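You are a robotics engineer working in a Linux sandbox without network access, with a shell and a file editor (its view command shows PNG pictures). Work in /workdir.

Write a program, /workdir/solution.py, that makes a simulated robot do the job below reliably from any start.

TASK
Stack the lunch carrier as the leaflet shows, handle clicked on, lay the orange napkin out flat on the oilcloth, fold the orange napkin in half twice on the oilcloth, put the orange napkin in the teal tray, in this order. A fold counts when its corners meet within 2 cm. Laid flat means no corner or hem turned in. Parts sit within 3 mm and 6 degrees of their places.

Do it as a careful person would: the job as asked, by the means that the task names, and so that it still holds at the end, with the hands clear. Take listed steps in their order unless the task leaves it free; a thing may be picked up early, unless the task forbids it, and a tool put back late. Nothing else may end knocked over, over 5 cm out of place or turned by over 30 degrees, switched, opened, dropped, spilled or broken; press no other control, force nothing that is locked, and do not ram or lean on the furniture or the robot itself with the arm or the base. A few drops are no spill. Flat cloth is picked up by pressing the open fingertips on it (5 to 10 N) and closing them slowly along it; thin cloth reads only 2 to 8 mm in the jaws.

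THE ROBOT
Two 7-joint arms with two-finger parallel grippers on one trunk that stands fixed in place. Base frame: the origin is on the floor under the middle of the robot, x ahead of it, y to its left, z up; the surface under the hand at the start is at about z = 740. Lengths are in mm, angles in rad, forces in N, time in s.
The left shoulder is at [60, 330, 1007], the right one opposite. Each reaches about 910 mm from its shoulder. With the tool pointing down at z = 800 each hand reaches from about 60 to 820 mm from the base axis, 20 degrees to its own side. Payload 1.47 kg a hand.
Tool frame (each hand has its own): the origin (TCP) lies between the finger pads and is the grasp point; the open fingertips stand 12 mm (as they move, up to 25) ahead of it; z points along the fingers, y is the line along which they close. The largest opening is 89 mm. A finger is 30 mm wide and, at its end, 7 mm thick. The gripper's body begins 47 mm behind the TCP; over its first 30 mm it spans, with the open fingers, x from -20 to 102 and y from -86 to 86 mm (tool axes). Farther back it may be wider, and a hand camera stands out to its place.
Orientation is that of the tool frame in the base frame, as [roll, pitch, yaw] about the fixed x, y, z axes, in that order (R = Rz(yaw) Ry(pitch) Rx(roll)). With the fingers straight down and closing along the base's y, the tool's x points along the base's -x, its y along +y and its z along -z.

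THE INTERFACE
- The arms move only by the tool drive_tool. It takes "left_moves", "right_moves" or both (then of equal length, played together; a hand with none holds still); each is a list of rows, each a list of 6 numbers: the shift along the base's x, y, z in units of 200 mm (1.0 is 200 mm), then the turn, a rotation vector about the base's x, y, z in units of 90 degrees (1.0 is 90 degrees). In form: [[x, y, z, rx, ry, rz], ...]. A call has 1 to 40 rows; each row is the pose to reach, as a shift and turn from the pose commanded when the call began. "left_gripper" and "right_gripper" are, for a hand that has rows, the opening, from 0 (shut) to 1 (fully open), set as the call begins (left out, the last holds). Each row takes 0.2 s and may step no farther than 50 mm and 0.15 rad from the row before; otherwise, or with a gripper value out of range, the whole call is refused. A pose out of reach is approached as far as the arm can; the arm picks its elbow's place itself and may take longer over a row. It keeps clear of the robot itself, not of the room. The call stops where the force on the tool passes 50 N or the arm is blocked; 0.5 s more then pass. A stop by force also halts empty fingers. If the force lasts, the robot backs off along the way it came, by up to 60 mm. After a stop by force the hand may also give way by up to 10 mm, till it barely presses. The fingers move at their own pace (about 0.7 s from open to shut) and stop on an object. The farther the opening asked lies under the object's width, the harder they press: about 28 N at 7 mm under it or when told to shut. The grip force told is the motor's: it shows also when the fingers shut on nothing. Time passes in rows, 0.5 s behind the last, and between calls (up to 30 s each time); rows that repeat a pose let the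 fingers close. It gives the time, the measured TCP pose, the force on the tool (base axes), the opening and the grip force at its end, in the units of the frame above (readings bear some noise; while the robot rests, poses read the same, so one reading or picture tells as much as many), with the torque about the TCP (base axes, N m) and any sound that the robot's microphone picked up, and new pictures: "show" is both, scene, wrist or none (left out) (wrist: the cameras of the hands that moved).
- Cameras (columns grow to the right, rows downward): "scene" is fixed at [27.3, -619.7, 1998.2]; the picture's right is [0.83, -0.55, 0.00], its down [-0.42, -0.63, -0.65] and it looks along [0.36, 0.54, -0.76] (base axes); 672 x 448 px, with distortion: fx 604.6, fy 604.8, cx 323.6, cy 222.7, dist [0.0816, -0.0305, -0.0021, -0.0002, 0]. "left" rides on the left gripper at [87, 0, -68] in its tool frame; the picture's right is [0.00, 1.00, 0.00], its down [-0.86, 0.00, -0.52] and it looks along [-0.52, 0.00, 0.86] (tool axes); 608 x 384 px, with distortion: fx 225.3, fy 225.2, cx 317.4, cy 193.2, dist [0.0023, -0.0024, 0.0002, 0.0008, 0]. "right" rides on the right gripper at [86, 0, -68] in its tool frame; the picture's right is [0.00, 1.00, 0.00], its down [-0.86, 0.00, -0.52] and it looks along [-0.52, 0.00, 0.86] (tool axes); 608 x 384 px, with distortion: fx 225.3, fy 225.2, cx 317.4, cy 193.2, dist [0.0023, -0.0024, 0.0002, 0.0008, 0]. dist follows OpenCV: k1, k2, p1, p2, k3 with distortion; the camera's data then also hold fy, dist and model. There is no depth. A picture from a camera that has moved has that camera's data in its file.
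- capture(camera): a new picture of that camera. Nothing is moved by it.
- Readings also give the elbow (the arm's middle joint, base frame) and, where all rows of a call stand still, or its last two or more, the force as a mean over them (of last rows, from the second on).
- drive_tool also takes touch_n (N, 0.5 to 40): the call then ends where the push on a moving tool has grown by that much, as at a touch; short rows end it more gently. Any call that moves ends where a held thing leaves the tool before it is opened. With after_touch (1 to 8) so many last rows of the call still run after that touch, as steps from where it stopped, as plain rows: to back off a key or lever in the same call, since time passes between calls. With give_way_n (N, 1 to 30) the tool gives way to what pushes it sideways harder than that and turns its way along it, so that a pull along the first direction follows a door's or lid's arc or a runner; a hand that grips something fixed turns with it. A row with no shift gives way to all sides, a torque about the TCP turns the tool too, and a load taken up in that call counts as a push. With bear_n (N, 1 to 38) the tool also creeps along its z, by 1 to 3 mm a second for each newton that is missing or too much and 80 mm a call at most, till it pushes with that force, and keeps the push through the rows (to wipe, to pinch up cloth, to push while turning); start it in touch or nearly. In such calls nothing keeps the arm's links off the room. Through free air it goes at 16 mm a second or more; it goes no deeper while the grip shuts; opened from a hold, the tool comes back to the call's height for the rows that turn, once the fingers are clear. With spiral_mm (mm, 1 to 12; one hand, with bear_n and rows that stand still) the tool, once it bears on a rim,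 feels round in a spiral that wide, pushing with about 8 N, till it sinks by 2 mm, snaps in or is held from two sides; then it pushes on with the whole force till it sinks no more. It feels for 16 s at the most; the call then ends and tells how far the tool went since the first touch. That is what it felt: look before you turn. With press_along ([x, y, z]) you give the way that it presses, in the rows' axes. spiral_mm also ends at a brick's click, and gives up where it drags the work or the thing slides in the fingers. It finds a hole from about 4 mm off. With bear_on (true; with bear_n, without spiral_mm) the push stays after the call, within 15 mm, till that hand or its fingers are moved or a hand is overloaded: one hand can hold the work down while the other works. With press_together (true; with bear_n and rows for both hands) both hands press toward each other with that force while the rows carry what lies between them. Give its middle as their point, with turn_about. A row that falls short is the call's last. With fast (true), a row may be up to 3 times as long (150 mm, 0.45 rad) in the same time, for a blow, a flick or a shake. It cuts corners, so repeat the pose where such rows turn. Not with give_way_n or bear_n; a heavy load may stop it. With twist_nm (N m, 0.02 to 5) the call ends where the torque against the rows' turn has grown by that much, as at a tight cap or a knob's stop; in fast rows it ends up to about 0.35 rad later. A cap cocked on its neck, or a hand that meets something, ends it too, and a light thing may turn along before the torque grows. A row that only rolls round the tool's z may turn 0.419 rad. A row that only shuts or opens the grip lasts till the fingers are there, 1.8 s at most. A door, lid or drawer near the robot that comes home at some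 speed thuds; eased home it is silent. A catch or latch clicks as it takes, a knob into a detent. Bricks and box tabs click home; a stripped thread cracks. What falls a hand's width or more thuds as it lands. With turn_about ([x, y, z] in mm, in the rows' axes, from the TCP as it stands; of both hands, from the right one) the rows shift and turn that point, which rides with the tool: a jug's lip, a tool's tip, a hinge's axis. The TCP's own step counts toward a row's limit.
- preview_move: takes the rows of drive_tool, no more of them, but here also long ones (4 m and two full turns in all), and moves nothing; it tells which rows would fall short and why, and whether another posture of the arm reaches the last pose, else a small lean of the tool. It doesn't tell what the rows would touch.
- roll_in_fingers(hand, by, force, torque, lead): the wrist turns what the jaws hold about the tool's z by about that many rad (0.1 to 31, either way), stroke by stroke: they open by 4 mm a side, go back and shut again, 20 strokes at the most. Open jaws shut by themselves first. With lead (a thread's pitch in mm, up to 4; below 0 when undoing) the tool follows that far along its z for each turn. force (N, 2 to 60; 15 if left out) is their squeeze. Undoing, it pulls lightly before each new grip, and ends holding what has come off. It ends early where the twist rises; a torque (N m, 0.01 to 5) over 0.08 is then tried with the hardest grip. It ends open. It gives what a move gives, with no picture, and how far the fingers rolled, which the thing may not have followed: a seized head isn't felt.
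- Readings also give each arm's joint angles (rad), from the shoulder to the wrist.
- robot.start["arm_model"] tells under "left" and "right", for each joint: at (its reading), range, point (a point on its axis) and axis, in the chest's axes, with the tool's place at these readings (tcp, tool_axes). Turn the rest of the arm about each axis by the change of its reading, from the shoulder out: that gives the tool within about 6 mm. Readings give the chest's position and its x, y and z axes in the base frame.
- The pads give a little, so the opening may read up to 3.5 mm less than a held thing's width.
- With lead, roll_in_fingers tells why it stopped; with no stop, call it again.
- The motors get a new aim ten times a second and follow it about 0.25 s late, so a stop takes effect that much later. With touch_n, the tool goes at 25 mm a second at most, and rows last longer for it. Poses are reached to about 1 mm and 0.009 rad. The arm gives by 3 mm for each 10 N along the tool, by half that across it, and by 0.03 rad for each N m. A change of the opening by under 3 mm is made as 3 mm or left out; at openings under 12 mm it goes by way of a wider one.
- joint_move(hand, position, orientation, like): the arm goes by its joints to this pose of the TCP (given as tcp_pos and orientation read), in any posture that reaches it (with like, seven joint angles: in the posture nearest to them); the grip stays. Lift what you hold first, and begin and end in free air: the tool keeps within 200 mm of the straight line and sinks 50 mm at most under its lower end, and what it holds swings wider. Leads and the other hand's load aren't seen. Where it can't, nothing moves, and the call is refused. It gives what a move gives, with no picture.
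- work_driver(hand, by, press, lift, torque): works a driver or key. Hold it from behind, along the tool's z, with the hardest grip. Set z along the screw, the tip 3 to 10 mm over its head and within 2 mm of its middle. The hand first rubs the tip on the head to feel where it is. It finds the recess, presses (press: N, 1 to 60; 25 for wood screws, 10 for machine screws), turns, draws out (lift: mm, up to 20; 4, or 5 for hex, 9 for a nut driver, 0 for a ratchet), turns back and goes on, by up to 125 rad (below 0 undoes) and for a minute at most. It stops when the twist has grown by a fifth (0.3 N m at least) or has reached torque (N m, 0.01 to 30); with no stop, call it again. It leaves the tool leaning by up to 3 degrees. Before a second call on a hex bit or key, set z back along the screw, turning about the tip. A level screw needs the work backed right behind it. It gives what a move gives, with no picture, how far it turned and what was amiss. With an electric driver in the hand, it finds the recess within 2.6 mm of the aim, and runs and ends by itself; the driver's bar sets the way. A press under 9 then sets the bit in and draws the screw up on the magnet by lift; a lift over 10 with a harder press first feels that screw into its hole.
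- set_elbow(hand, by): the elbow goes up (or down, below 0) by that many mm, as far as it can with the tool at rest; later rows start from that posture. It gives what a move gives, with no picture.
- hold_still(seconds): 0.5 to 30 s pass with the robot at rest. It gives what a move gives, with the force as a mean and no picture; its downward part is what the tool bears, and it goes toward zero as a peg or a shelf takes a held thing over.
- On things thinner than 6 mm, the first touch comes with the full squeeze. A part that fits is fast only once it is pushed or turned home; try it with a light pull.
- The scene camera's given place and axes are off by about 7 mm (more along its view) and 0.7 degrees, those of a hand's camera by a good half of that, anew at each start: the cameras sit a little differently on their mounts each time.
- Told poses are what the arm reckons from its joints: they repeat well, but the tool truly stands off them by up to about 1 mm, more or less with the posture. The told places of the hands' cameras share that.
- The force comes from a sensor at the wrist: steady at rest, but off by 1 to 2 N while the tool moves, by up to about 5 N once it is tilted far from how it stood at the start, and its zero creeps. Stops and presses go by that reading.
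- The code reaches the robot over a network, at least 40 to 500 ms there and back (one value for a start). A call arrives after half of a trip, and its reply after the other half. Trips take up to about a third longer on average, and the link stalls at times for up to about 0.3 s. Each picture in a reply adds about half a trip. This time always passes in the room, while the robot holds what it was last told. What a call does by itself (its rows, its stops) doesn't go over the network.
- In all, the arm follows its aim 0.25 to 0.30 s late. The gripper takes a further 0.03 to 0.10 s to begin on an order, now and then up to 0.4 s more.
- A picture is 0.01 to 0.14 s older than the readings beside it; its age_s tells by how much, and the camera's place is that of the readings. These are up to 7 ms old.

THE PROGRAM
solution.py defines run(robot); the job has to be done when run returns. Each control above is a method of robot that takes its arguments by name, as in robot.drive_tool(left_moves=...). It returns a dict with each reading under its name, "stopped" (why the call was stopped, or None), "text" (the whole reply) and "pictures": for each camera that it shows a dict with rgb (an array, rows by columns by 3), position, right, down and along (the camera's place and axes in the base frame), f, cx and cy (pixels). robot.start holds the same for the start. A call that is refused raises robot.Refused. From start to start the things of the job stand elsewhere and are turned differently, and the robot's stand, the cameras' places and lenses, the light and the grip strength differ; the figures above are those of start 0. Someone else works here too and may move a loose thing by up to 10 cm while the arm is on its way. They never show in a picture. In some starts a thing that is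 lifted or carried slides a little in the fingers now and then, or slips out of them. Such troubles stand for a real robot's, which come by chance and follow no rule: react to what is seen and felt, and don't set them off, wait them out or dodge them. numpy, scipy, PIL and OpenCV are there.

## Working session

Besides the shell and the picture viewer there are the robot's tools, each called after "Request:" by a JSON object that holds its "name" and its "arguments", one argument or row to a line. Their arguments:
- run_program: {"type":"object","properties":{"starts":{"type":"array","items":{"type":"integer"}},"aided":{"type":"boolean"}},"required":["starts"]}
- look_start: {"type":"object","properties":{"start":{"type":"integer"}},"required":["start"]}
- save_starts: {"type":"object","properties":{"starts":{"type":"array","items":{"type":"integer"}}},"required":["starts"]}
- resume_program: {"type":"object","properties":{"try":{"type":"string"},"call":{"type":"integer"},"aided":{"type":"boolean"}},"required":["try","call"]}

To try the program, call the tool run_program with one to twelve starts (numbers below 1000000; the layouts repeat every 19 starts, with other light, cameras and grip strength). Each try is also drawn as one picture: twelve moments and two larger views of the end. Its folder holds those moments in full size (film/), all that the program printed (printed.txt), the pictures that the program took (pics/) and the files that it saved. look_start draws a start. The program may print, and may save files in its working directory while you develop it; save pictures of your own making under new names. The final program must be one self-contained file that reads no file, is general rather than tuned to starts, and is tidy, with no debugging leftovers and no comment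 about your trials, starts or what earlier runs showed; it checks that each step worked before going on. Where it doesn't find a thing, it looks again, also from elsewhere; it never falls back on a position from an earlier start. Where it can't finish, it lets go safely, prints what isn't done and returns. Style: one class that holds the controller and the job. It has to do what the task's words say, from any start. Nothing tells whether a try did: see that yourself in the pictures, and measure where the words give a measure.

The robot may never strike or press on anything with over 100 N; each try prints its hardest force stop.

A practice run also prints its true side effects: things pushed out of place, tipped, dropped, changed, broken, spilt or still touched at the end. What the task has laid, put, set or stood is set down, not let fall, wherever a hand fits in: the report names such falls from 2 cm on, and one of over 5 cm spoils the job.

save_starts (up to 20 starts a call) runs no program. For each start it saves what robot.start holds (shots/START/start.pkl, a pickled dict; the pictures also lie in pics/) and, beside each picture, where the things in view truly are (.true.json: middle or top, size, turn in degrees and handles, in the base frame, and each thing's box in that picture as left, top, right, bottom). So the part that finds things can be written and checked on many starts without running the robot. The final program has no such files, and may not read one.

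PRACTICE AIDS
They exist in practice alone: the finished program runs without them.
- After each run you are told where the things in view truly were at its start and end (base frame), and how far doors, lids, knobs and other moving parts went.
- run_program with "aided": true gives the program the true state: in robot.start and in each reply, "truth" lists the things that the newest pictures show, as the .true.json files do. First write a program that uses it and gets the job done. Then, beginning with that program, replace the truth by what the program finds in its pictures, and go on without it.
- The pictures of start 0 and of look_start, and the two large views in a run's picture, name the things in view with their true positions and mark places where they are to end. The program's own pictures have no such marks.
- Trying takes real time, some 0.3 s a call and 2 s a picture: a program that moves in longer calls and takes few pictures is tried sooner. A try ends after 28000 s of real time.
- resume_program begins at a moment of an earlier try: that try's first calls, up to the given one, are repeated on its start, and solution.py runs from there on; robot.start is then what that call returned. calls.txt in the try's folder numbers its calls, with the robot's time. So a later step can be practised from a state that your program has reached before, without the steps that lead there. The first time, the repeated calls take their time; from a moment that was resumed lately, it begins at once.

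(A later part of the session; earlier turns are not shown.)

View /workdir/runs/029_start6/film.png

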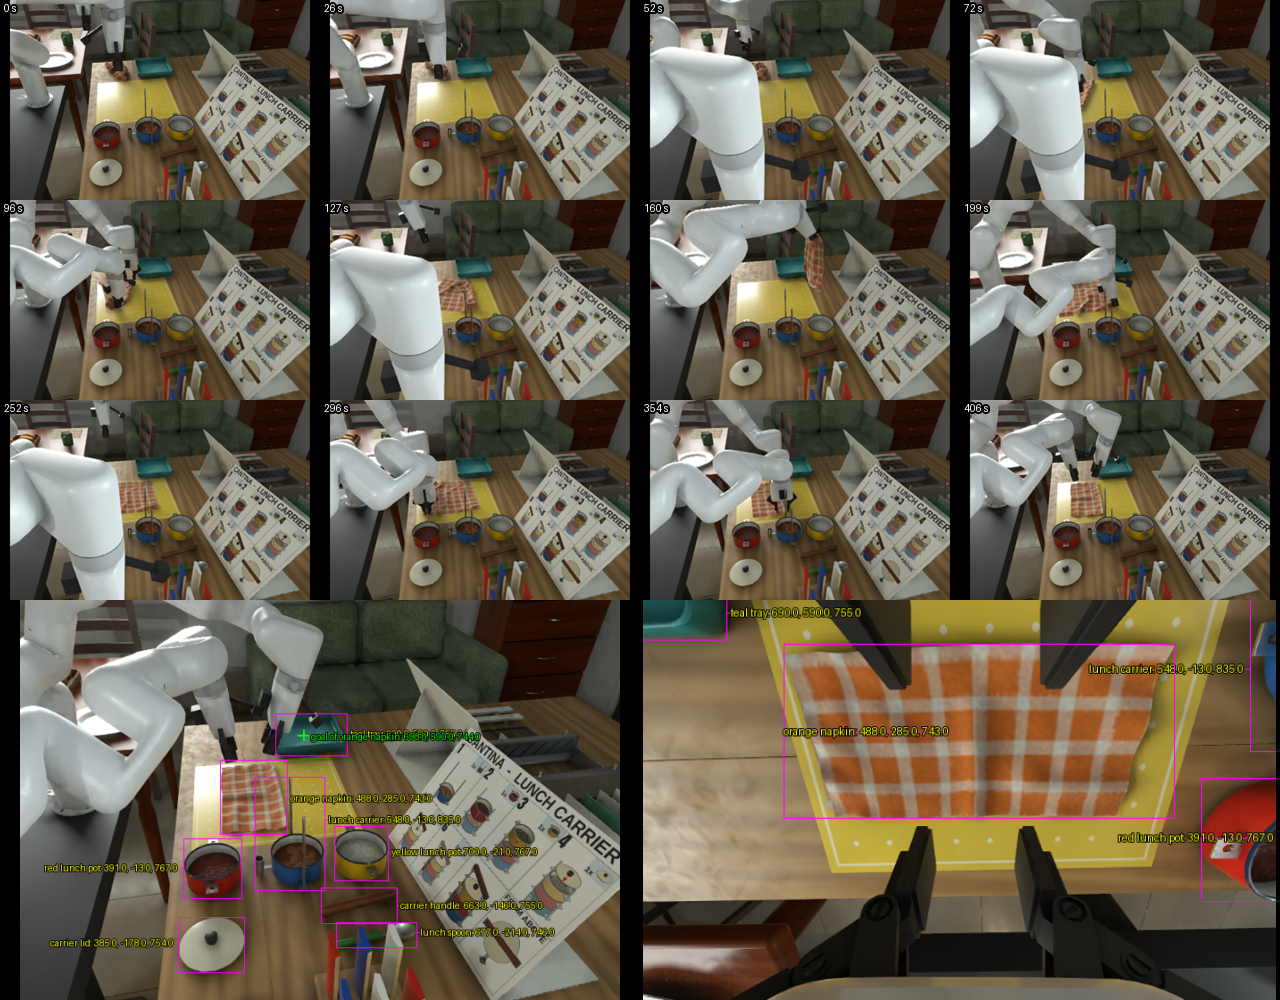

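```bash
cd /workdir && wc -l src/*.py && cat src/00_head.py src/10_motion.py src/20_camera.py
```

```text
  255 src/00_head.py
  177 src/10_motion.py
  212 src/20_camera.py
   66 src/30_edges.py
  195 src/40_parts.py
  322 src/50_carrier.py
  142 src/60_cloth.py
  154 src/70_handling.py
  186 src/80_napkin.py
   24 src/90_run.py
 1733 total
"""Stack the lunch carrier, then spread the napkin, fold it twice and lay it in the tray.

Lengths are in mm and angles in degrees unless a name says otherwise. A pose is a pair
(position, rotation matrix) in the base frame.
"""
from functools import lru_cache
from itertools import combinations, islice, product
from types import SimpleNamespace

import cv2
import numpy as np
from scipy import ndimage
from scipy.optimize import least_squares
from scipy.spatial.transform import Rotation

LEFT, RIGHT = "left", "right"
OTHER = {LEFT: RIGHT, RIGHT: LEFT}
X, Y, UP = np.eye(3)
TABLE, TABLE_EDGE = 740.0, 300.0

# The robot.
SHOULDER = {LEFT: np.array([60.0, 330.0, 1007.0]), RIGHT: np.array([60.0, -330.0, 1007.0])}
ARM_LENGTH, WRIST_OFFSET, TOOL_LENGTH = 648.0, 76.0, 247.0
FULL_GAP, FINGER_HALF_WIDTH = 89.0, 14.0
DOWN = np.diag([-1.0, 1.0, -1.0])
CAMERA_PLACE = np.array([86.5, 0.0, -68.0])
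CAMERA_ALONG = np.array([-0.518, 0.0, 0.855])
SAFE_HEIGHT = 1005.0

# The things of the job.
OILCLOTH_HALF = np.array([200.0, 190.0])
DOT_PITCH = np.array([40.0, 38.0])
POT_RADIUS, POT_HEIGHT, RIM_RADIUS = 55.5, 54.0, 53.3
ROD_OFFSET, ROD_HEIGHT = 68.0, 191.0
SOCKET_OFFSET, SOCKET_HEIGHT = 80.0, 45.0
TIER, HANDLE_FOOT, SPOON_FOOT = 48.0, 177.0, 4.0
# The napkin's plaid: squares to a side, their size and pitch, and how far the outer ones lie from a hem.
NAPKIN = 305.0
SQUARES, SQUARE, PLAID_PITCH, HEM_MARGINS = 8, 27.0, 38.0, np.array([14.5, 24.0])
CARRIER, RED, YELLOW, LID, HANDLE, SPOON = "carrier", "red pot", "yellow pot", "lid", "handle", "spoon"

# How the inside of an edge differs from its outside.
ANY, DARK, REDDISH, GREEN = range(4)


def vec(*values):
    return np.array(values, float)


def norm(v):
    return np.linalg.norm(v, axis=-1)


def unit(v):
    v = np.asarray(v, float)
    return v / np.maximum(norm(v), 1e-9)[..., None]


def at_height(point, z):
    return vec(point[0], point[1], z)


def heading(v):
    return np.degrees(np.arctan2(v[1], v[0]))


def toward(angle):
    return vec(np.cos(np.radians(angle)), np.sin(np.radians(angle)), 0.0)


def wrap(value, period=360.0):
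    return (value + period / 2) % period - period / 2


def turn(axis, angle):
    return Rotation.from_rotvec(unit(axis) * np.radians(angle)).as_matrix()


def facing(yaw, pitch=0.0):
    """Tool pointing down, its camera looking toward yaw; pitch tips the fingers to the camera's side."""
    return turn(UP, yaw) @ turn(Y, pitch) @ DOWN


def axes(z, x):
    """Rotation with the given z axis and an x axis as near to x as it can be."""
    y = unit(np.cross(z, x))
    return np.column_stack([np.cross(y, unit(z)), y, unit(z)])


def apply(pose, points):
    return np.asarray(points, float) @ pose[1].T + pose[0]


def chain(a, b):
    return apply(a, b[0]), a[1] @ b[1]


def inverse(pose):
    return -pose[1].T @ pose[0], pose[1].T


def shifted(pose, by):
    return pose[0] + by, pose[1]


def nudged(pose, change):
    """The pose after a shift (first three values) and a turn in rad (last three) along its own axes."""
    return chain(pose, (change[:3], Rotation.from_rotvec(change[3:]).as_matrix()))


def angle_between(a, b):
    return np.degrees(Rotation.from_matrix(a @ b.T).magnitude())


def box_corners(xs, ys, zs):
    return np.array([(x, y, z) for x in xs for y in ys for z in zs], float)


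def grid(xs, ys, z):
    return np.stack(np.broadcast_arrays(np.asarray(xs, float)[:, None], np.asarray(ys, float)[None, :], z), -1)


def edge_rows(points, tangents, tube=0.0, section=(0, 0), contrast=ANY, end=(0, 0, 0)):
    """Samples of an edge; seen from above, its outside lies to the right of the tangent.

    The edge may be the outline of a bar with a rounding radius (tube) and a half width and height (section).
    The edge across a bar's end gives the way that the end faces.
    """
    tangents = tangents + 0 * points
    up = np.where(abs(tangents[:, 2:]) > 0.9, Y, UP)
    return np.column_stack([points, tangents, section[0] * np.cross(tangents, up), section[1] * up,
                            np.tile([*end, tube, contrast], (len(points), 1))])


def ring(radius, count):
    return radius * np.array([toward(angle) for angle in np.arange(count) * 360 / count])


def circle_edge(centre, radius, count, sense=1, **profile):
    return edge_rows(centre + ring(radius, count), np.cross(UP, ring(sense, count)), **profile)


def line_edge(start, stop, count, **profile):
    return edge_rows(np.linspace(start, stop, 2 * count + 1)[1::2], unit(np.subtract(stop, start)), **profile)


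def both_sides(start, stop, count, **profile):
    return np.vstack([line_edge(start, stop, count, **profile), line_edge(stop, start, count, **profile)])


def shape(*edges, body_height=-np.inf):
    """The edges of a part in its own frame; a pot-wide body of this height may hide some."""
    return SimpleNamespace(edges=np.vstack(edges), body_height=body_height)


def rim_edges(foot):
    return np.vstack([circle_edge((foot + 52.8) * UP, RIM_RADIUS, 48, sense, section=(1.45, 1.1), contrast=DARK)
                      for sense in (1, -1)])


def ear_edges(z):
    """The two flat ears that take the rods, along x."""
    corners = vec((59, -11, 0), (79, -11, 0), (79, 11, 0), (59, 11, 0))
    return np.vstack([line_edge(side * a + z * UP, side * b + z * UP, 8)
                      for side in (1, -1) for a, b in zip(corners, corners[1:])])


def rod_edges(z):
    """The topmost ears, at a height, and the rods above them."""
    rods = [both_sides((x, 0, z + 12), (x, 0, ROD_HEIGHT - 12), int((ROD_HEIGHT - z) / 10), tube=3)
            for x in (ROD_OFFSET, -ROD_OFFSET)]
    return np.vstack(rods + [ear_edges(z)])


def knob_edges(foot):
    return circle_edge((foot + 26) * UP, 8.8, 12, tube=2, contrast=DARK)


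def disc_edges(foot):
    return circle_edge((foot + 7.6) * UP, 55.2, 48, tube=1)


def bar_edges(foot):
    """The handle's bar, along x; the caps under it end at its foot."""
    middle, profile = (foot + 22) * UP, dict(tube=4.5, contrast=REDDISH)
    ends = [line_edge(middle + 72.5 * x - 4 * along, middle + 72.5 * x + 4 * along, 8, section=(0, 3.3), end=x, **profile)
            for x in (X, -X) for along in (Y, UP)]
    return np.vstack(ends + [both_sides(middle - 72 * X, middle + 72 * X, 24, section=(4.2, 3.3), **profile)])


def grip_edges():
    """The spoon's green grip, which rises along z from its end."""
    ends = [line_edge(4 * UP - 2 * along, 4 * UP + 2 * along, 5, tube=4, contrast=GREEN, end=-UP) for along in (X, Y)]
    return np.vstack(ends + [both_sides(6 * UP, 82 * UP, 20, tube=6, contrast=GREEN)])


def bowl_edges():
    """The rim of the spoon's bowl, which is wide along x and hollow toward -y."""
    flat = vec((16, 0, 0), (0, 0, 24), (0, 0, 0))
    return edge_rows(ring(1, 24) @ flat + (0, -1, 128), unit(np.cross(UP, ring(1, 24)) @ flat))


RIM = shape(rim_edges(0))
EARS = shape(ear_edges(45.6), body_height=POT_HEIGHT)
POT = shape(RIM.edges, EARS.edges, *[circle_edge(vec(x, 0, 45.6), 4, 8) for x in (ROD_OFFSET, -ROD_OFFSET)],
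            body_height=POT_HEIGHT)
DISC, KNOB = shape(disc_edges(0)), shape(knob_edges(0))
SOCKET = shape(circle_edge(vec(0, SOCKET_OFFSET, SOCKET_HEIGHT), 7.5, 16, contrast=DARK))
BAR, GRIP = shape(bar_edges(0)), shape(grip_edges())
SHAPES = {RED: POT, YELLOW: POT, LID: shape(DISC.edges, KNOB.edges), HANDLE: BAR,
          SPOON: shape(GRIP.edges, bowl_edges())}

# Convex pieces that cover what a held part hides from the camera.
POT_BULK = [np.vstack([ring(POT_RADIUS, 24) + z * UP for z in (0, POT_HEIGHT)]),
            box_corners((-79, 79), (-11, 11), (43, 46))]
BULK = {RED: POT_BULK, YELLOW: POT_BULK, LID: [SHAPES[LID].edges[:, :3]],
        HANDLE: [box_corners((-77, 77), (-9, 9), (0, 30))],
        SPOON: [box_corners((-6, 6), (-6, 6), (0, 104)), box_corners((-16, 16), (-6, 8), (104, 152))]}

# How far a part may be off along and about its own axes when its pose is fitted.
ON_TABLE = (20, 20, 0.3, 0.02, 0.02, 10)
IN_PINCH = (3, 3, 3, 4, 4, 3)

POT_GAP, PINCH_GAP = 24.0, 40.0
TRAY_HALF, TRAY_HEIGHT, TRAY_FLOOR = 110.0, 30.0, 4.0
# Shares of the way along and of the height, as hanging cloth is laid down.
LAY_PATH = ((0.2, 0.95), (0.45, 0.72), (0.72, 0.38), (0.92, 0.1), (1.0, 0.0))
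SPOON_WATCH = vec(450, -10, 1010), facing(270, 90)
CALIBRATION_VIEWS = {
    LEFT: [(60, -70, 200, 20), (-90, -30, 280, 10), (0, 110, 110, 20), (0, 0, 250, 10), (-40, 40, 160, 20)],
    RIGHT: [(20, -130, 170, 20), (-150, 20, 110, 15), (-130, -130, 260, 20), (-60, -90, 150, 0), (-60, -90, 230, 20)]}
SEARCH_VIEWS = [(570, -100, 180), (440, -20, 110), (650, -150, 200), (430, -150, 180), (560, 80, 150), (450, 150, 220)]


class LunchJob:
    """The two-arm controller and the job it does."""

    def __init__(self, robot):
        self.robot = robot
        self.state = dict(robot.start)
        self.mount = {LEFT: np.zeros(6), RIGHT: np.zeros(6)}
        self.oilcloth = None
        self.sound = ""
        self.aim = {}
        self.parts = {}
        self.stack = [CARRIER]
        self.held = {LEFT: None, RIGHT: None}
        self.clicked = False
        self.napkin = None
        self.tray = None
        self.misses = []
        self.last_held = None
        self.chance = np.random.default_rng(0)
        self.ironing, self.landing, self.style = 0, ((-20, 16), (0, 6)), 0

    # ---------------------------------------------------------------- moving the arms

    def pose(self, hand):
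        return (vec(*self.state[hand + "_tcp_pos"]),
                Rotation.from_euler("xyz", self.state[hand + "_orientation"]).as_matrix())

    def gap(self, hand):
        return self.state[hand + "_finger_gap"]

    def force(self, hand):
        return vec(*self.state[hand + "_ft_force"])

    @staticmethod
    def tip_length(gap):
        """How far the fingertips stand ahead of the TCP at this opening."""
        return np.sqrt(55.0 ** 2 - (gap / 2 - 9) ** 2) - 30

    @staticmethod
    def lean_and_twist(rotation):
        """Split a tool rotation into a lean from straight down (rotation vector) and a twist, in rad."""
        axis = np.cross(-UP, rotation[:, 2])
        lean = unit(axis) * np.arctan2(norm(axis), -rotation[2, 2])
        rest = Rotation.from_rotvec(-lean).as_matrix() @ rotation @ DOWN
        return lean, np.arctan2(rest[1, 0], rest[0, 0])

    @staticmethod
    def wrist(hand, pose):
        """Where the forearm ends when the tool has this pose."""
        along = pose[1][:, 2]
        flange = pose[0] - TOOL_LENGTH * along
        back = SHOULDER[hand] - flange
        return flange + WRIST_OFFSET * unit(back - (back @ along) * along)

    def spare_reach(self, hand, pose):
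        return ARM_LENGTH - norm(self.wrist(hand, pose) - SHOULDER[hand])

    def spare_twist(self, hand, pose):
        """Roughly how many degrees the last joint stays from its stops at this pose."""
        twist = np.degrees(self.lean_and_twist(pose[1])[1])
        return abs(wrap(twist - heading(pose[0] - SHOULDER[hand])))

    def tracks(self, goals, step, other_way=False):
        """Cut the hands' lists of poses into rows, turning each wrist the way that its last joint should allow."""
        legs = {}
        for hand, poses in goals.items():
            position, rotation = self.pose(hand)
            lean, twist = self.lean_and_twist(rotation)
            last_joint = self.state[hand + "_joint angles"][6] * (1 if hand == RIGHT else -1)
            middle = twist + last_joint - np.radians(heading(position - SHOULDER[hand]))
            legs[hand] = [np.r_[position, lean, twist]]
            for position, rotation in poses:
                lean, new = self.lean_and_twist(rotation)
                near = twist + wrap(new - twist, 2 * np.pi)
                centre = middle + np.radians(heading(position - SHOULDER[hand]))
                if abs(near - twist) > 0.3:
                    near = centre + wrap(new - centre, 2 * np.pi)
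                    near -= other_way * 2 * np.pi * np.sign(near - twist)
                twist = near
                legs[hand].append(np.r_[position, lean, twist])
        rows = {hand: [] for hand in goals}
        for k in range(len(next(iter(goals.values())))):
            changes = {hand: leg[k + 1] - leg[k] for hand, leg in legs.items()}
            count = 1 + int(max(max(norm(d[:3]) / step, (norm(d[3:6]) + abs(d[6])) / max(0.13, step / 350))
                                for d in changes.values()))
            for hand, change in changes.items():
                for q in legs[hand][k] + np.arange(1, count + 1)[:, None] / count * change:
                    rotation = Rotation.from_rotvec(q[3:6]) * Rotation.from_rotvec(q[6] * UP)
                    rows[hand].append((q[:3], rotation.as_matrix() @ DOWN))
        return rows

    def commanded(self, hand):
        """The pose that the next rows will count from."""
        return self.aim[hand] if hand in self.aim and self.error(hand, self.aim[hand]) < 3 else self.pose(hand)

    def drive(self, **arguments):
        reply = self.robot.drive_tool(**arguments)
        self.state.update(reply)
        self.sound = str(reply.get("heard", ""))
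        if reply["stopped"] or "bear_n" in arguments:
            self.aim.clear()
        return reply["stopped"]

    @staticmethod
    def as_rows(origin, track):
        return np.array([np.r_[(p - origin[0]) / 200, Rotation.from_matrix(r @ origin[1].T).as_rotvec() / (np.pi / 2)]
                         for p, r in track])

    def can_follow(self, hand, poses, other_way=False):
        """Ask the robot whether an arm could follow these poses."""
        track = self.tracks({hand: poses}, 45, other_way)[hand]
        rows = self.as_rows(self.commanded(hand), track[::-(len(track) // 40 + 1)][::-1])
        try:
            return "every row is in reach" in self.robot.preview_move(**{hand + "_moves": rows.tolist()})["text"]
        except self.robot.Refused:
            return False

    def move_both(self, goals, gaps=None, step=45.0, rest=0, other_way=False, **options):
        """Lead the hands through their poses together; returns why the motion stopped early, or None."""
        tracks = {hand: rows + rows[-1:] * rest for hand, rows in self.tracks(goals, step, other_way).items()}
        origin = {hand: self.commanded(hand) for hand in goals}
        arguments = {hand + "_gripper": float(np.clip(gap / FULL_GAP, 0, 1)) for hand, gap in (gaps or {}).items()}
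        while any(tracks.values()):
            rows = {hand: self.as_rows(origin[hand], track[:40]) for hand, track in tracks.items()}
            count = min(int(np.cumprod(norm(r[:, 3:]) < 1.6).sum()) for r in rows.values())
            stopped = self.drive(**{hand + "_moves": r[:count].tolist() for hand, r in rows.items()},
< truncated 36 characters >rguments, **options)
            if stopped:
                return stopped
            origin = {hand: track[count - 1] for hand, track in tracks.items()}
            self.aim.update(origin)
            tracks = {hand: track[count:] for hand, track in tracks.items()}
        return None

    def move(self, hand, *poses, gap=None, **options):
        return self.move_both({hand: poses}, None if gap is None else {hand: gap}, **options)

    def shift(self, hand, by, **options):
        return self.move(hand, shifted(self.pose(hand), by), **options)

    def set_gap(self, hand, gap, rows=1, **options):
        return self.drive(**{hand + "_moves": [[0.0] * 6] * rows, hand + "_gripper": gap / FULL_GAP}, **options)

    def error(self, hand, pose):
        """Distance from a pose, with each degree counted as 2 mm."""
        here = self.pose(hand)
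        return max(norm(here[0] - pose[0]), 2 * angle_between(here[1], pose[1]))

    def settle(self, hand, pose, tolerance=1.0):
        """Close in on a pose in free air."""
        for _ in range(3):
            if self.error(hand, pose) < tolerance:
                break
            self.move(hand, pose, step=20, rest=1)

    def within_reach(self, hand, pose):
        """The pose, drawn toward the shoulder as far as the arm needs."""
        inward = unit(at_height(SHOULDER[hand] - pose[0], 0))
        for _ in range(60):
            if self.spare_reach(hand, pose) > 6:
                break
            pose = shifted(pose, 4 * inward)
        return pose

    def column(self, hand, pose, height):
        """Poses that rise from a pose to a height, as steeply as the arm's reach allows."""
        levels = np.linspace(pose[0][2], height, int(max(height - pose[0][2], 0) / 43) + 2)[1:]
        return [self.within_reach(hand, (at_height(pose[0], z), pose[1])) for z in levels if z > pose[0][2] + 1]

    def go(self, hand, *poses, **options):
        """Move through free air; anything that stops the arm is an error."""
        stopped = self.move(hand, *poses, **options)
        if stopped:
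            raise RuntimeError(f"the {hand} arm was stopped: {stopped}")

    def travel(self, hand, pose, height=SAFE_HEIGHT, **options):
        """Go to a pose by way of a height that clears everything on the table."""
        poses = self.column(hand, self.pose(hand), height) + self.column(hand, pose, height)[::-1] + [pose]
        turning = angle_between(pose[1], self.pose(hand)[1]) > 20
        other_way = turning and not self.can_follow(hand, poses) and self.can_follow(hand, poses, True)
        self.go(hand, *poses, rest=2, other_way=other_way, **options)
        if self.error(hand, pose) > 8:
            self.rearrange(hand, pose)

    def rearrange(self, hand, pose):
        """Let the arm take another posture for a pose in free air that it fell short of."""
        if min(pose[0][2], self.pose(hand)[0][2]) < TABLE + 110:
            raise RuntimeError(f"the {hand} arm is too low to take another posture")
        try:
            self.state.update(self.robot.joint_move(
                hand=hand, position=pose[0].tolist(), orientation=Rotation.from_matrix(pose[1]).as_euler("xyz").tolist()))
        except self.robot.Refused as reason:
            raise RuntimeError(f"the {hand} arm can't reach its goal: {reason}") from None

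    def park(self, hand):
        side = np.sign(SHOULDER[hand][1])
        self.travel(hand, (vec(420, 480 * side, SAFE_HEIGHT + 20), facing(180)))

    # ---------------------------------------------------------------- pictures

    def make_view(self, hand, picture):
        left, _, right = np.linalg.svd(np.column_stack([picture["right"], picture["down"], picture["along"]]))
        told = vec(*picture["position"]), left @ right
        view = SimpleNamespace(
            hand=hand, told=told, pose=nudged(told, self.mount[hand]), tool=self.pose(hand), gap=self.gap(hand),
            image=cv2.GaussianBlur(picture["rgb"].astype(np.float32), (0, 0), 0.7), dist=vec(*picture["dist"]),
            matrix=np.array([[picture["f"], 0, picture["cx"]], [0, picture["fy"], picture["cy"]], [0, 0, 1.0]]))
        view.free = self.beside_fingers(view)
        return view

    def look(self, hand):
        return self.make_view(hand, self.robot.capture(camera=hand)["pictures"][hand])

    def lookout(self, hand, target, height, rotation):
        """Tool pose at a height from which the hand's camera looks at a target, as nearly as the arm can."""
        eye, along = rotation @ CAMERA_PLACE, rotation @ CAMERA_ALONG
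        return self.within_reach(hand, (target + along * (height + eye[2] - target[2]) / along[2] - eye, rotation))

    def look_at(self, hand, target, height, rotation, **options):
        self.travel(hand, self.lookout(hand, target, height, rotation), **options)
        return self.look(hand)

    @staticmethod
    def project(view, points):
        q = (points - view.pose[0]) @ view.pose[1]
        x, y = (np.clip(q[..., k] / np.maximum(q[..., 2], 1e-3), -2.5, 2.5) for k in (0, 1))
        k1, k2, p1, p2 = view.dist[:4]
        r2 = x * x + y * y
        radial = 1 + k1 * r2 + k2 * r2 * r2
        bent = np.stack([x * radial + 2 * p1 * x * y + p2 * (r2 + 2 * x * x),
                         y * radial + 2 * p2 * x * y + p1 * (r2 + 2 * y * y)], -1)
        return bent * np.diag(view.matrix)[:2] + view.matrix[:2, 2]

    @staticmethod
    def rays(view, pixels):
        flat = cv2.undistortPoints(np.asarray(pixels, float).reshape(-1, 1, 2), view.matrix, view.dist)[:, 0]
        return unit(np.column_stack([flat, np.ones(len(flat))]) @ view.pose[1].T)

    def on_level(self, view, pixels, z):
        rays = self.rays(view, pixels)
        return view.pose[0] + rays * ((z - view.pose[0][2]) / np.minimum(rays[:, 2:], -1e-3))

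    @staticmethod
    def pick(image, pixels):
        """Values of an image at pixels of any array shape; zero outside it."""
        flat = pixels.reshape(-1, 2).astype(np.float32)
        padded = np.pad(flat, ((0, -len(flat) % 256), (0, 0))).reshape(-1, 256, 2)
        values = cv2.remap(image, padded, None, cv2.INTER_LINEAR).reshape(-1, *image.shape[2:])
        return values[:len(flat)].reshape(pixels.shape[:-1] + image.shape[2:])

    def colours(self, view, points):
        """The colours seen toward points, and which of these are in the picture and clear of the fingers."""
        pixels = self.project(view, points)
        return self.pick(view.image, pixels), self.pick(view.free, pixels) > 0.99

    def gripper_boxes(self, gap):
        """Rough boxes round the fingers and their links, as (x, y, z) ranges in the tool frame."""
        tip, inner = self.tip_length(gap), gap / 2
        boxes = [((-45, 45), (-55, 55), (-240, -88))]
        for side in (1, -1):
            boxes += [((-16, 16), (side * inner, side * (inner + 8)), (tip - 22, tip)),
                      ((-16, 16), (side * inner, side * (inner + 14)), (tip - 45, tip - 22)),
                      ((-20, 20), (side * (inner - 4), side * (inner + 24)), (tip - 62, tip - 45)),
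                      ((-20, 20), (0, side * (inner + 42)), (-88, tip - 62))]
        return boxes

    @lru_cache
    def hand_model(self, gap):
        """Boxes round the gripper and its camera, and points all through them."""
        boxes = self.gripper_boxes(gap) + [((70, 103), (-16, 16), (-88, -47)), ((30, 90), (-12, 12), (-130, -80))]
        return np.array(boxes), np.vstack([box_corners(*(np.linspace(*span, 4) for span in box)) for box in boxes])

    def beside_fingers(self, view):
        """Mask of the part of a hand's picture that its own gripper leaves free."""
        free = np.ones(view.image.shape[:2], np.uint8)
        for box in self.gripper_boxes(view.gap)[1:] + [((-37, 37), (-40, 40), (-80, -76))]:
            corners = self.project(view, apply(view.tool, box_corners(*box)))
            cv2.fillConvexPoly(free, cv2.convexHull(corners.astype(np.int32)), 0)
        free[-30:] = 0
        return cv2.erode(free, np.ones((7, 7), np.uint8), borderValue=0).astype(np.float32)

    @staticmethod
    def tints(colours):
        """Log ratios of red and of blue to green, and log brightness."""
        log = np.log(colours + 8)
        return log[..., 0] - log[..., 1], log[..., 2] - log[..., 1], log[..., 1]

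    def top_view(self, view, z):
        """A level over the table as a grid of spots 2 mm apart, their colours and which of them are in view."""
        spots = grid(np.arange(280, 900, 2), np.arange(-460, 800, 2), z)
        return (spots, *self.colours(view, spots))

    @staticmethod
    def blobs(mask, least):
        """The connected patches of a mask with at least so many cells, the largest first."""
        labels = ndimage.label(ndimage.binary_opening(mask))[0]
        sizes = np.bincount(labels.ravel())
        return [labels == k for k in np.argsort(-sizes) if k and sizes[k] >= least]

    # ---------------------------------------------------------------- the oilcloth, and the cameras' mounts

    def yellow(self, colours):
        red, blue, light = self.tints(colours)
        return (red > -0.12) & (red < 0.26) & (blue < -0.55 - red) & (light > 4.0)

    def find_dots(self, view):
        """Centres of the oilcloth's dots in a picture."""
        ground = cv2.medianBlur(view.image.astype(np.uint8), 13).astype(np.float32)
        red, blue, _ = self.tints(ground)
        inside = ndimage.binary_erosion((abs(red - 0.07) < 0.22) & (blue < -0.4) & (view.free > 0), iterations=6)
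        rise = view.image[..., 2] - ground[..., 2]
        dots = []
        for v, u in zip(*np.nonzero(inside & (rise > 12) & (rise == ndimage.maximum_filter(rise, 9)))):
            patch = rise[v - 6:v + 7, u - 6:u + 7] - 0.4 * rise[v, u]
            labels = ndimage.label(patch > 0)[0]
            blob = labels == labels[6, 6]
            if blob[1:-1, 1:-1].sum() == blob.sum():
                dots.append(vec(u - 6, v - 6) + ndimage.center_of_mass(blob * patch)[::-1])
        return np.array(dots)

    def camera_from_dots(self, view):
        """The camera's pose in the frame of the dot lattice, and the cells of the dots; None if they are too few."""
        dots = self.find_dots(view)
        if len(dots) < 20:
            return None
        spots = self.on_level(view, dots, TABLE)
        links = (spots[:, None] - spots[None]).reshape(-1, 3)
        links = links[abs(norm(links) - DOT_PITCH.mean()) < 5]
        angle = np.degrees(np.angle(np.sum((links[:, 0] + 1j * links[:, 1]) ** 4))) / 4
        results = []
        for yaw in (angle, angle + 90):
            seed = spots[np.argmin(norm(spots - np.median(spots, 0)))]
            trial = SimpleNamespace(**vars(view))
            trial.pose = chain(inverse((seed, turn(UP, yaw))), view.pose)
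            for radius, tolerance in ((100, 9), (150, 6), (400, 5), (400, 1.5)):
                flat = self.on_level(trial, dots, 0)[:, :2]
                cells = np.round(flat / DOT_PITCH)
                good = (norm(flat) < radius) & (norm(flat - cells * DOT_PITCH) < tolerance)
                if good.sum() < 8:
                    break
                points, start = np.column_stack([cells * DOT_PITCH, 0 * cells[:, 0]])[good], trial.pose

                def misfit(change):
                    trial.pose = nudged(start, change)
                    return (self.project(trial, points) - dots[good]).ravel()

                fit = least_squares(misfit, np.zeros(6), loss="cauchy", f_scale=0.4, x_scale="jac")
                trial.pose = nudged(start, fit.x)
            else:
                results.append((np.median(abs(fit.fun)) * len(dots) / good.sum(), good.sum(), trial.pose, cells[good]))
        best = min(results, key=lambda result: result[0], default=None)
        return best[2:] if best and best[0] < 0.4 and best[1] >= 18 else None

    def solve_mounts(self, sightings):
        """Fit both cameras' mounting errors and the oilcloth's pose to (view, camera pose on the lattice, cells)."""
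        def lattice(view, seen, mount):
            return chain(nudged(view.told, mount), inverse(seen))

        def mounts(x):
            return {LEFT: x[:6], RIGHT: x[6:12]}

        def misfit(x):
            errors = [x[:12] / np.tile([10, 10, 10, 0.03, 0.03, 0.03], 2)]
            for view, seen, _ in sightings:
                eye = nudged(view.told, mounts(x)[view.hand])
                tilt = Rotation.from_matrix(turn(UP, -x[14]) @ eye[1] @ seen[1].T)
                half_turn = turn(UP, 180 * round(tilt.magnitude() / np.pi))
                offset = turn(UP, -x[14]) @ (eye[0] - vec(x[12], x[13], TABLE)) - half_turn @ seen[0]
                errors += [np.r_[wrap(offset[:2], DOT_PITCH), offset[2]] / 0.6,
                           (tilt * Rotation.from_matrix(half_turn)).as_rotvec() / 0.001]
            return np.concatenate(errors)

        first = lattice(*sightings[0][:2], np.zeros(6))
        x = np.r_[np.zeros(12), first[0][:2], wrap(heading(first[1][:, 0]), 180)]
        x = least_squares(misfit, x, loss="soft_l1", f_scale=2, x_scale="jac").x
        self.mount = mounts(x)
        frame = vec(x[12], x[13], TABLE), turn(UP, x[14])
        cells = np.vstack([
            np.round(apply(chain(inverse(frame), lattice(view, seen, self.mount[view.hand])),
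                           np.column_stack([own * DOT_PITCH, 0 * own[:, 0]]))[:, :2] / DOT_PITCH)
            for view, seen, own in sightings])
        middle = [max(range(-8, 9), key=lambda k: np.sum(abs(column - k) <= 4)) for column in cells.T]
        self.oilcloth = apply(frame, np.r_[middle * DOT_PITCH, 0]), frame[1]

    def calibrate(self):
        """Find the oilcloth and learn from its dots how the cameras sit on the hands."""
        self.move_both({hand: [(at_height(self.pose(hand)[0], SAFE_HEIGHT + 30), facing(180))] for hand in OTHER},
                       {hand: 0 for hand in OTHER})
        for target in (vec(540, 300, TABLE), vec(540, 100, TABLE), vec(540, 520, TABLE)):
            spots, colours, seen = self.top_view(self.look_at(LEFT, target, 1060, facing(180, 20)), TABLE)
            cloth = self.blobs(self.yellow(colours) & seen, 10000)
            if cloth:
                break
        else:
            raise RuntimeError("the oilcloth wasn't found")
        middle, sightings = spots[cloth[0]].mean(0), []
        for hand, views in CALIBRATION_VIEWS.items():
            for x, y, yaw, pitch in views:
                view = self.look_at(hand, middle + (x, y, 0), SAFE_HEIGHT, facing(yaw, pitch))
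                seen = self.camera_from_dots(view)
                if seen:
                    sightings.append((view, *seen))
                if sum(sighting[0].hand == hand for sighting in sightings) == 3:
                    break
            if hand == LEFT:
                self.park(hand)
        if {sighting[0].hand for sighting in sightings} != {LEFT, RIGHT}:
            raise RuntimeError("the oilcloth's dots couldn't be made out")
        self.solve_mounts(sightings)
```

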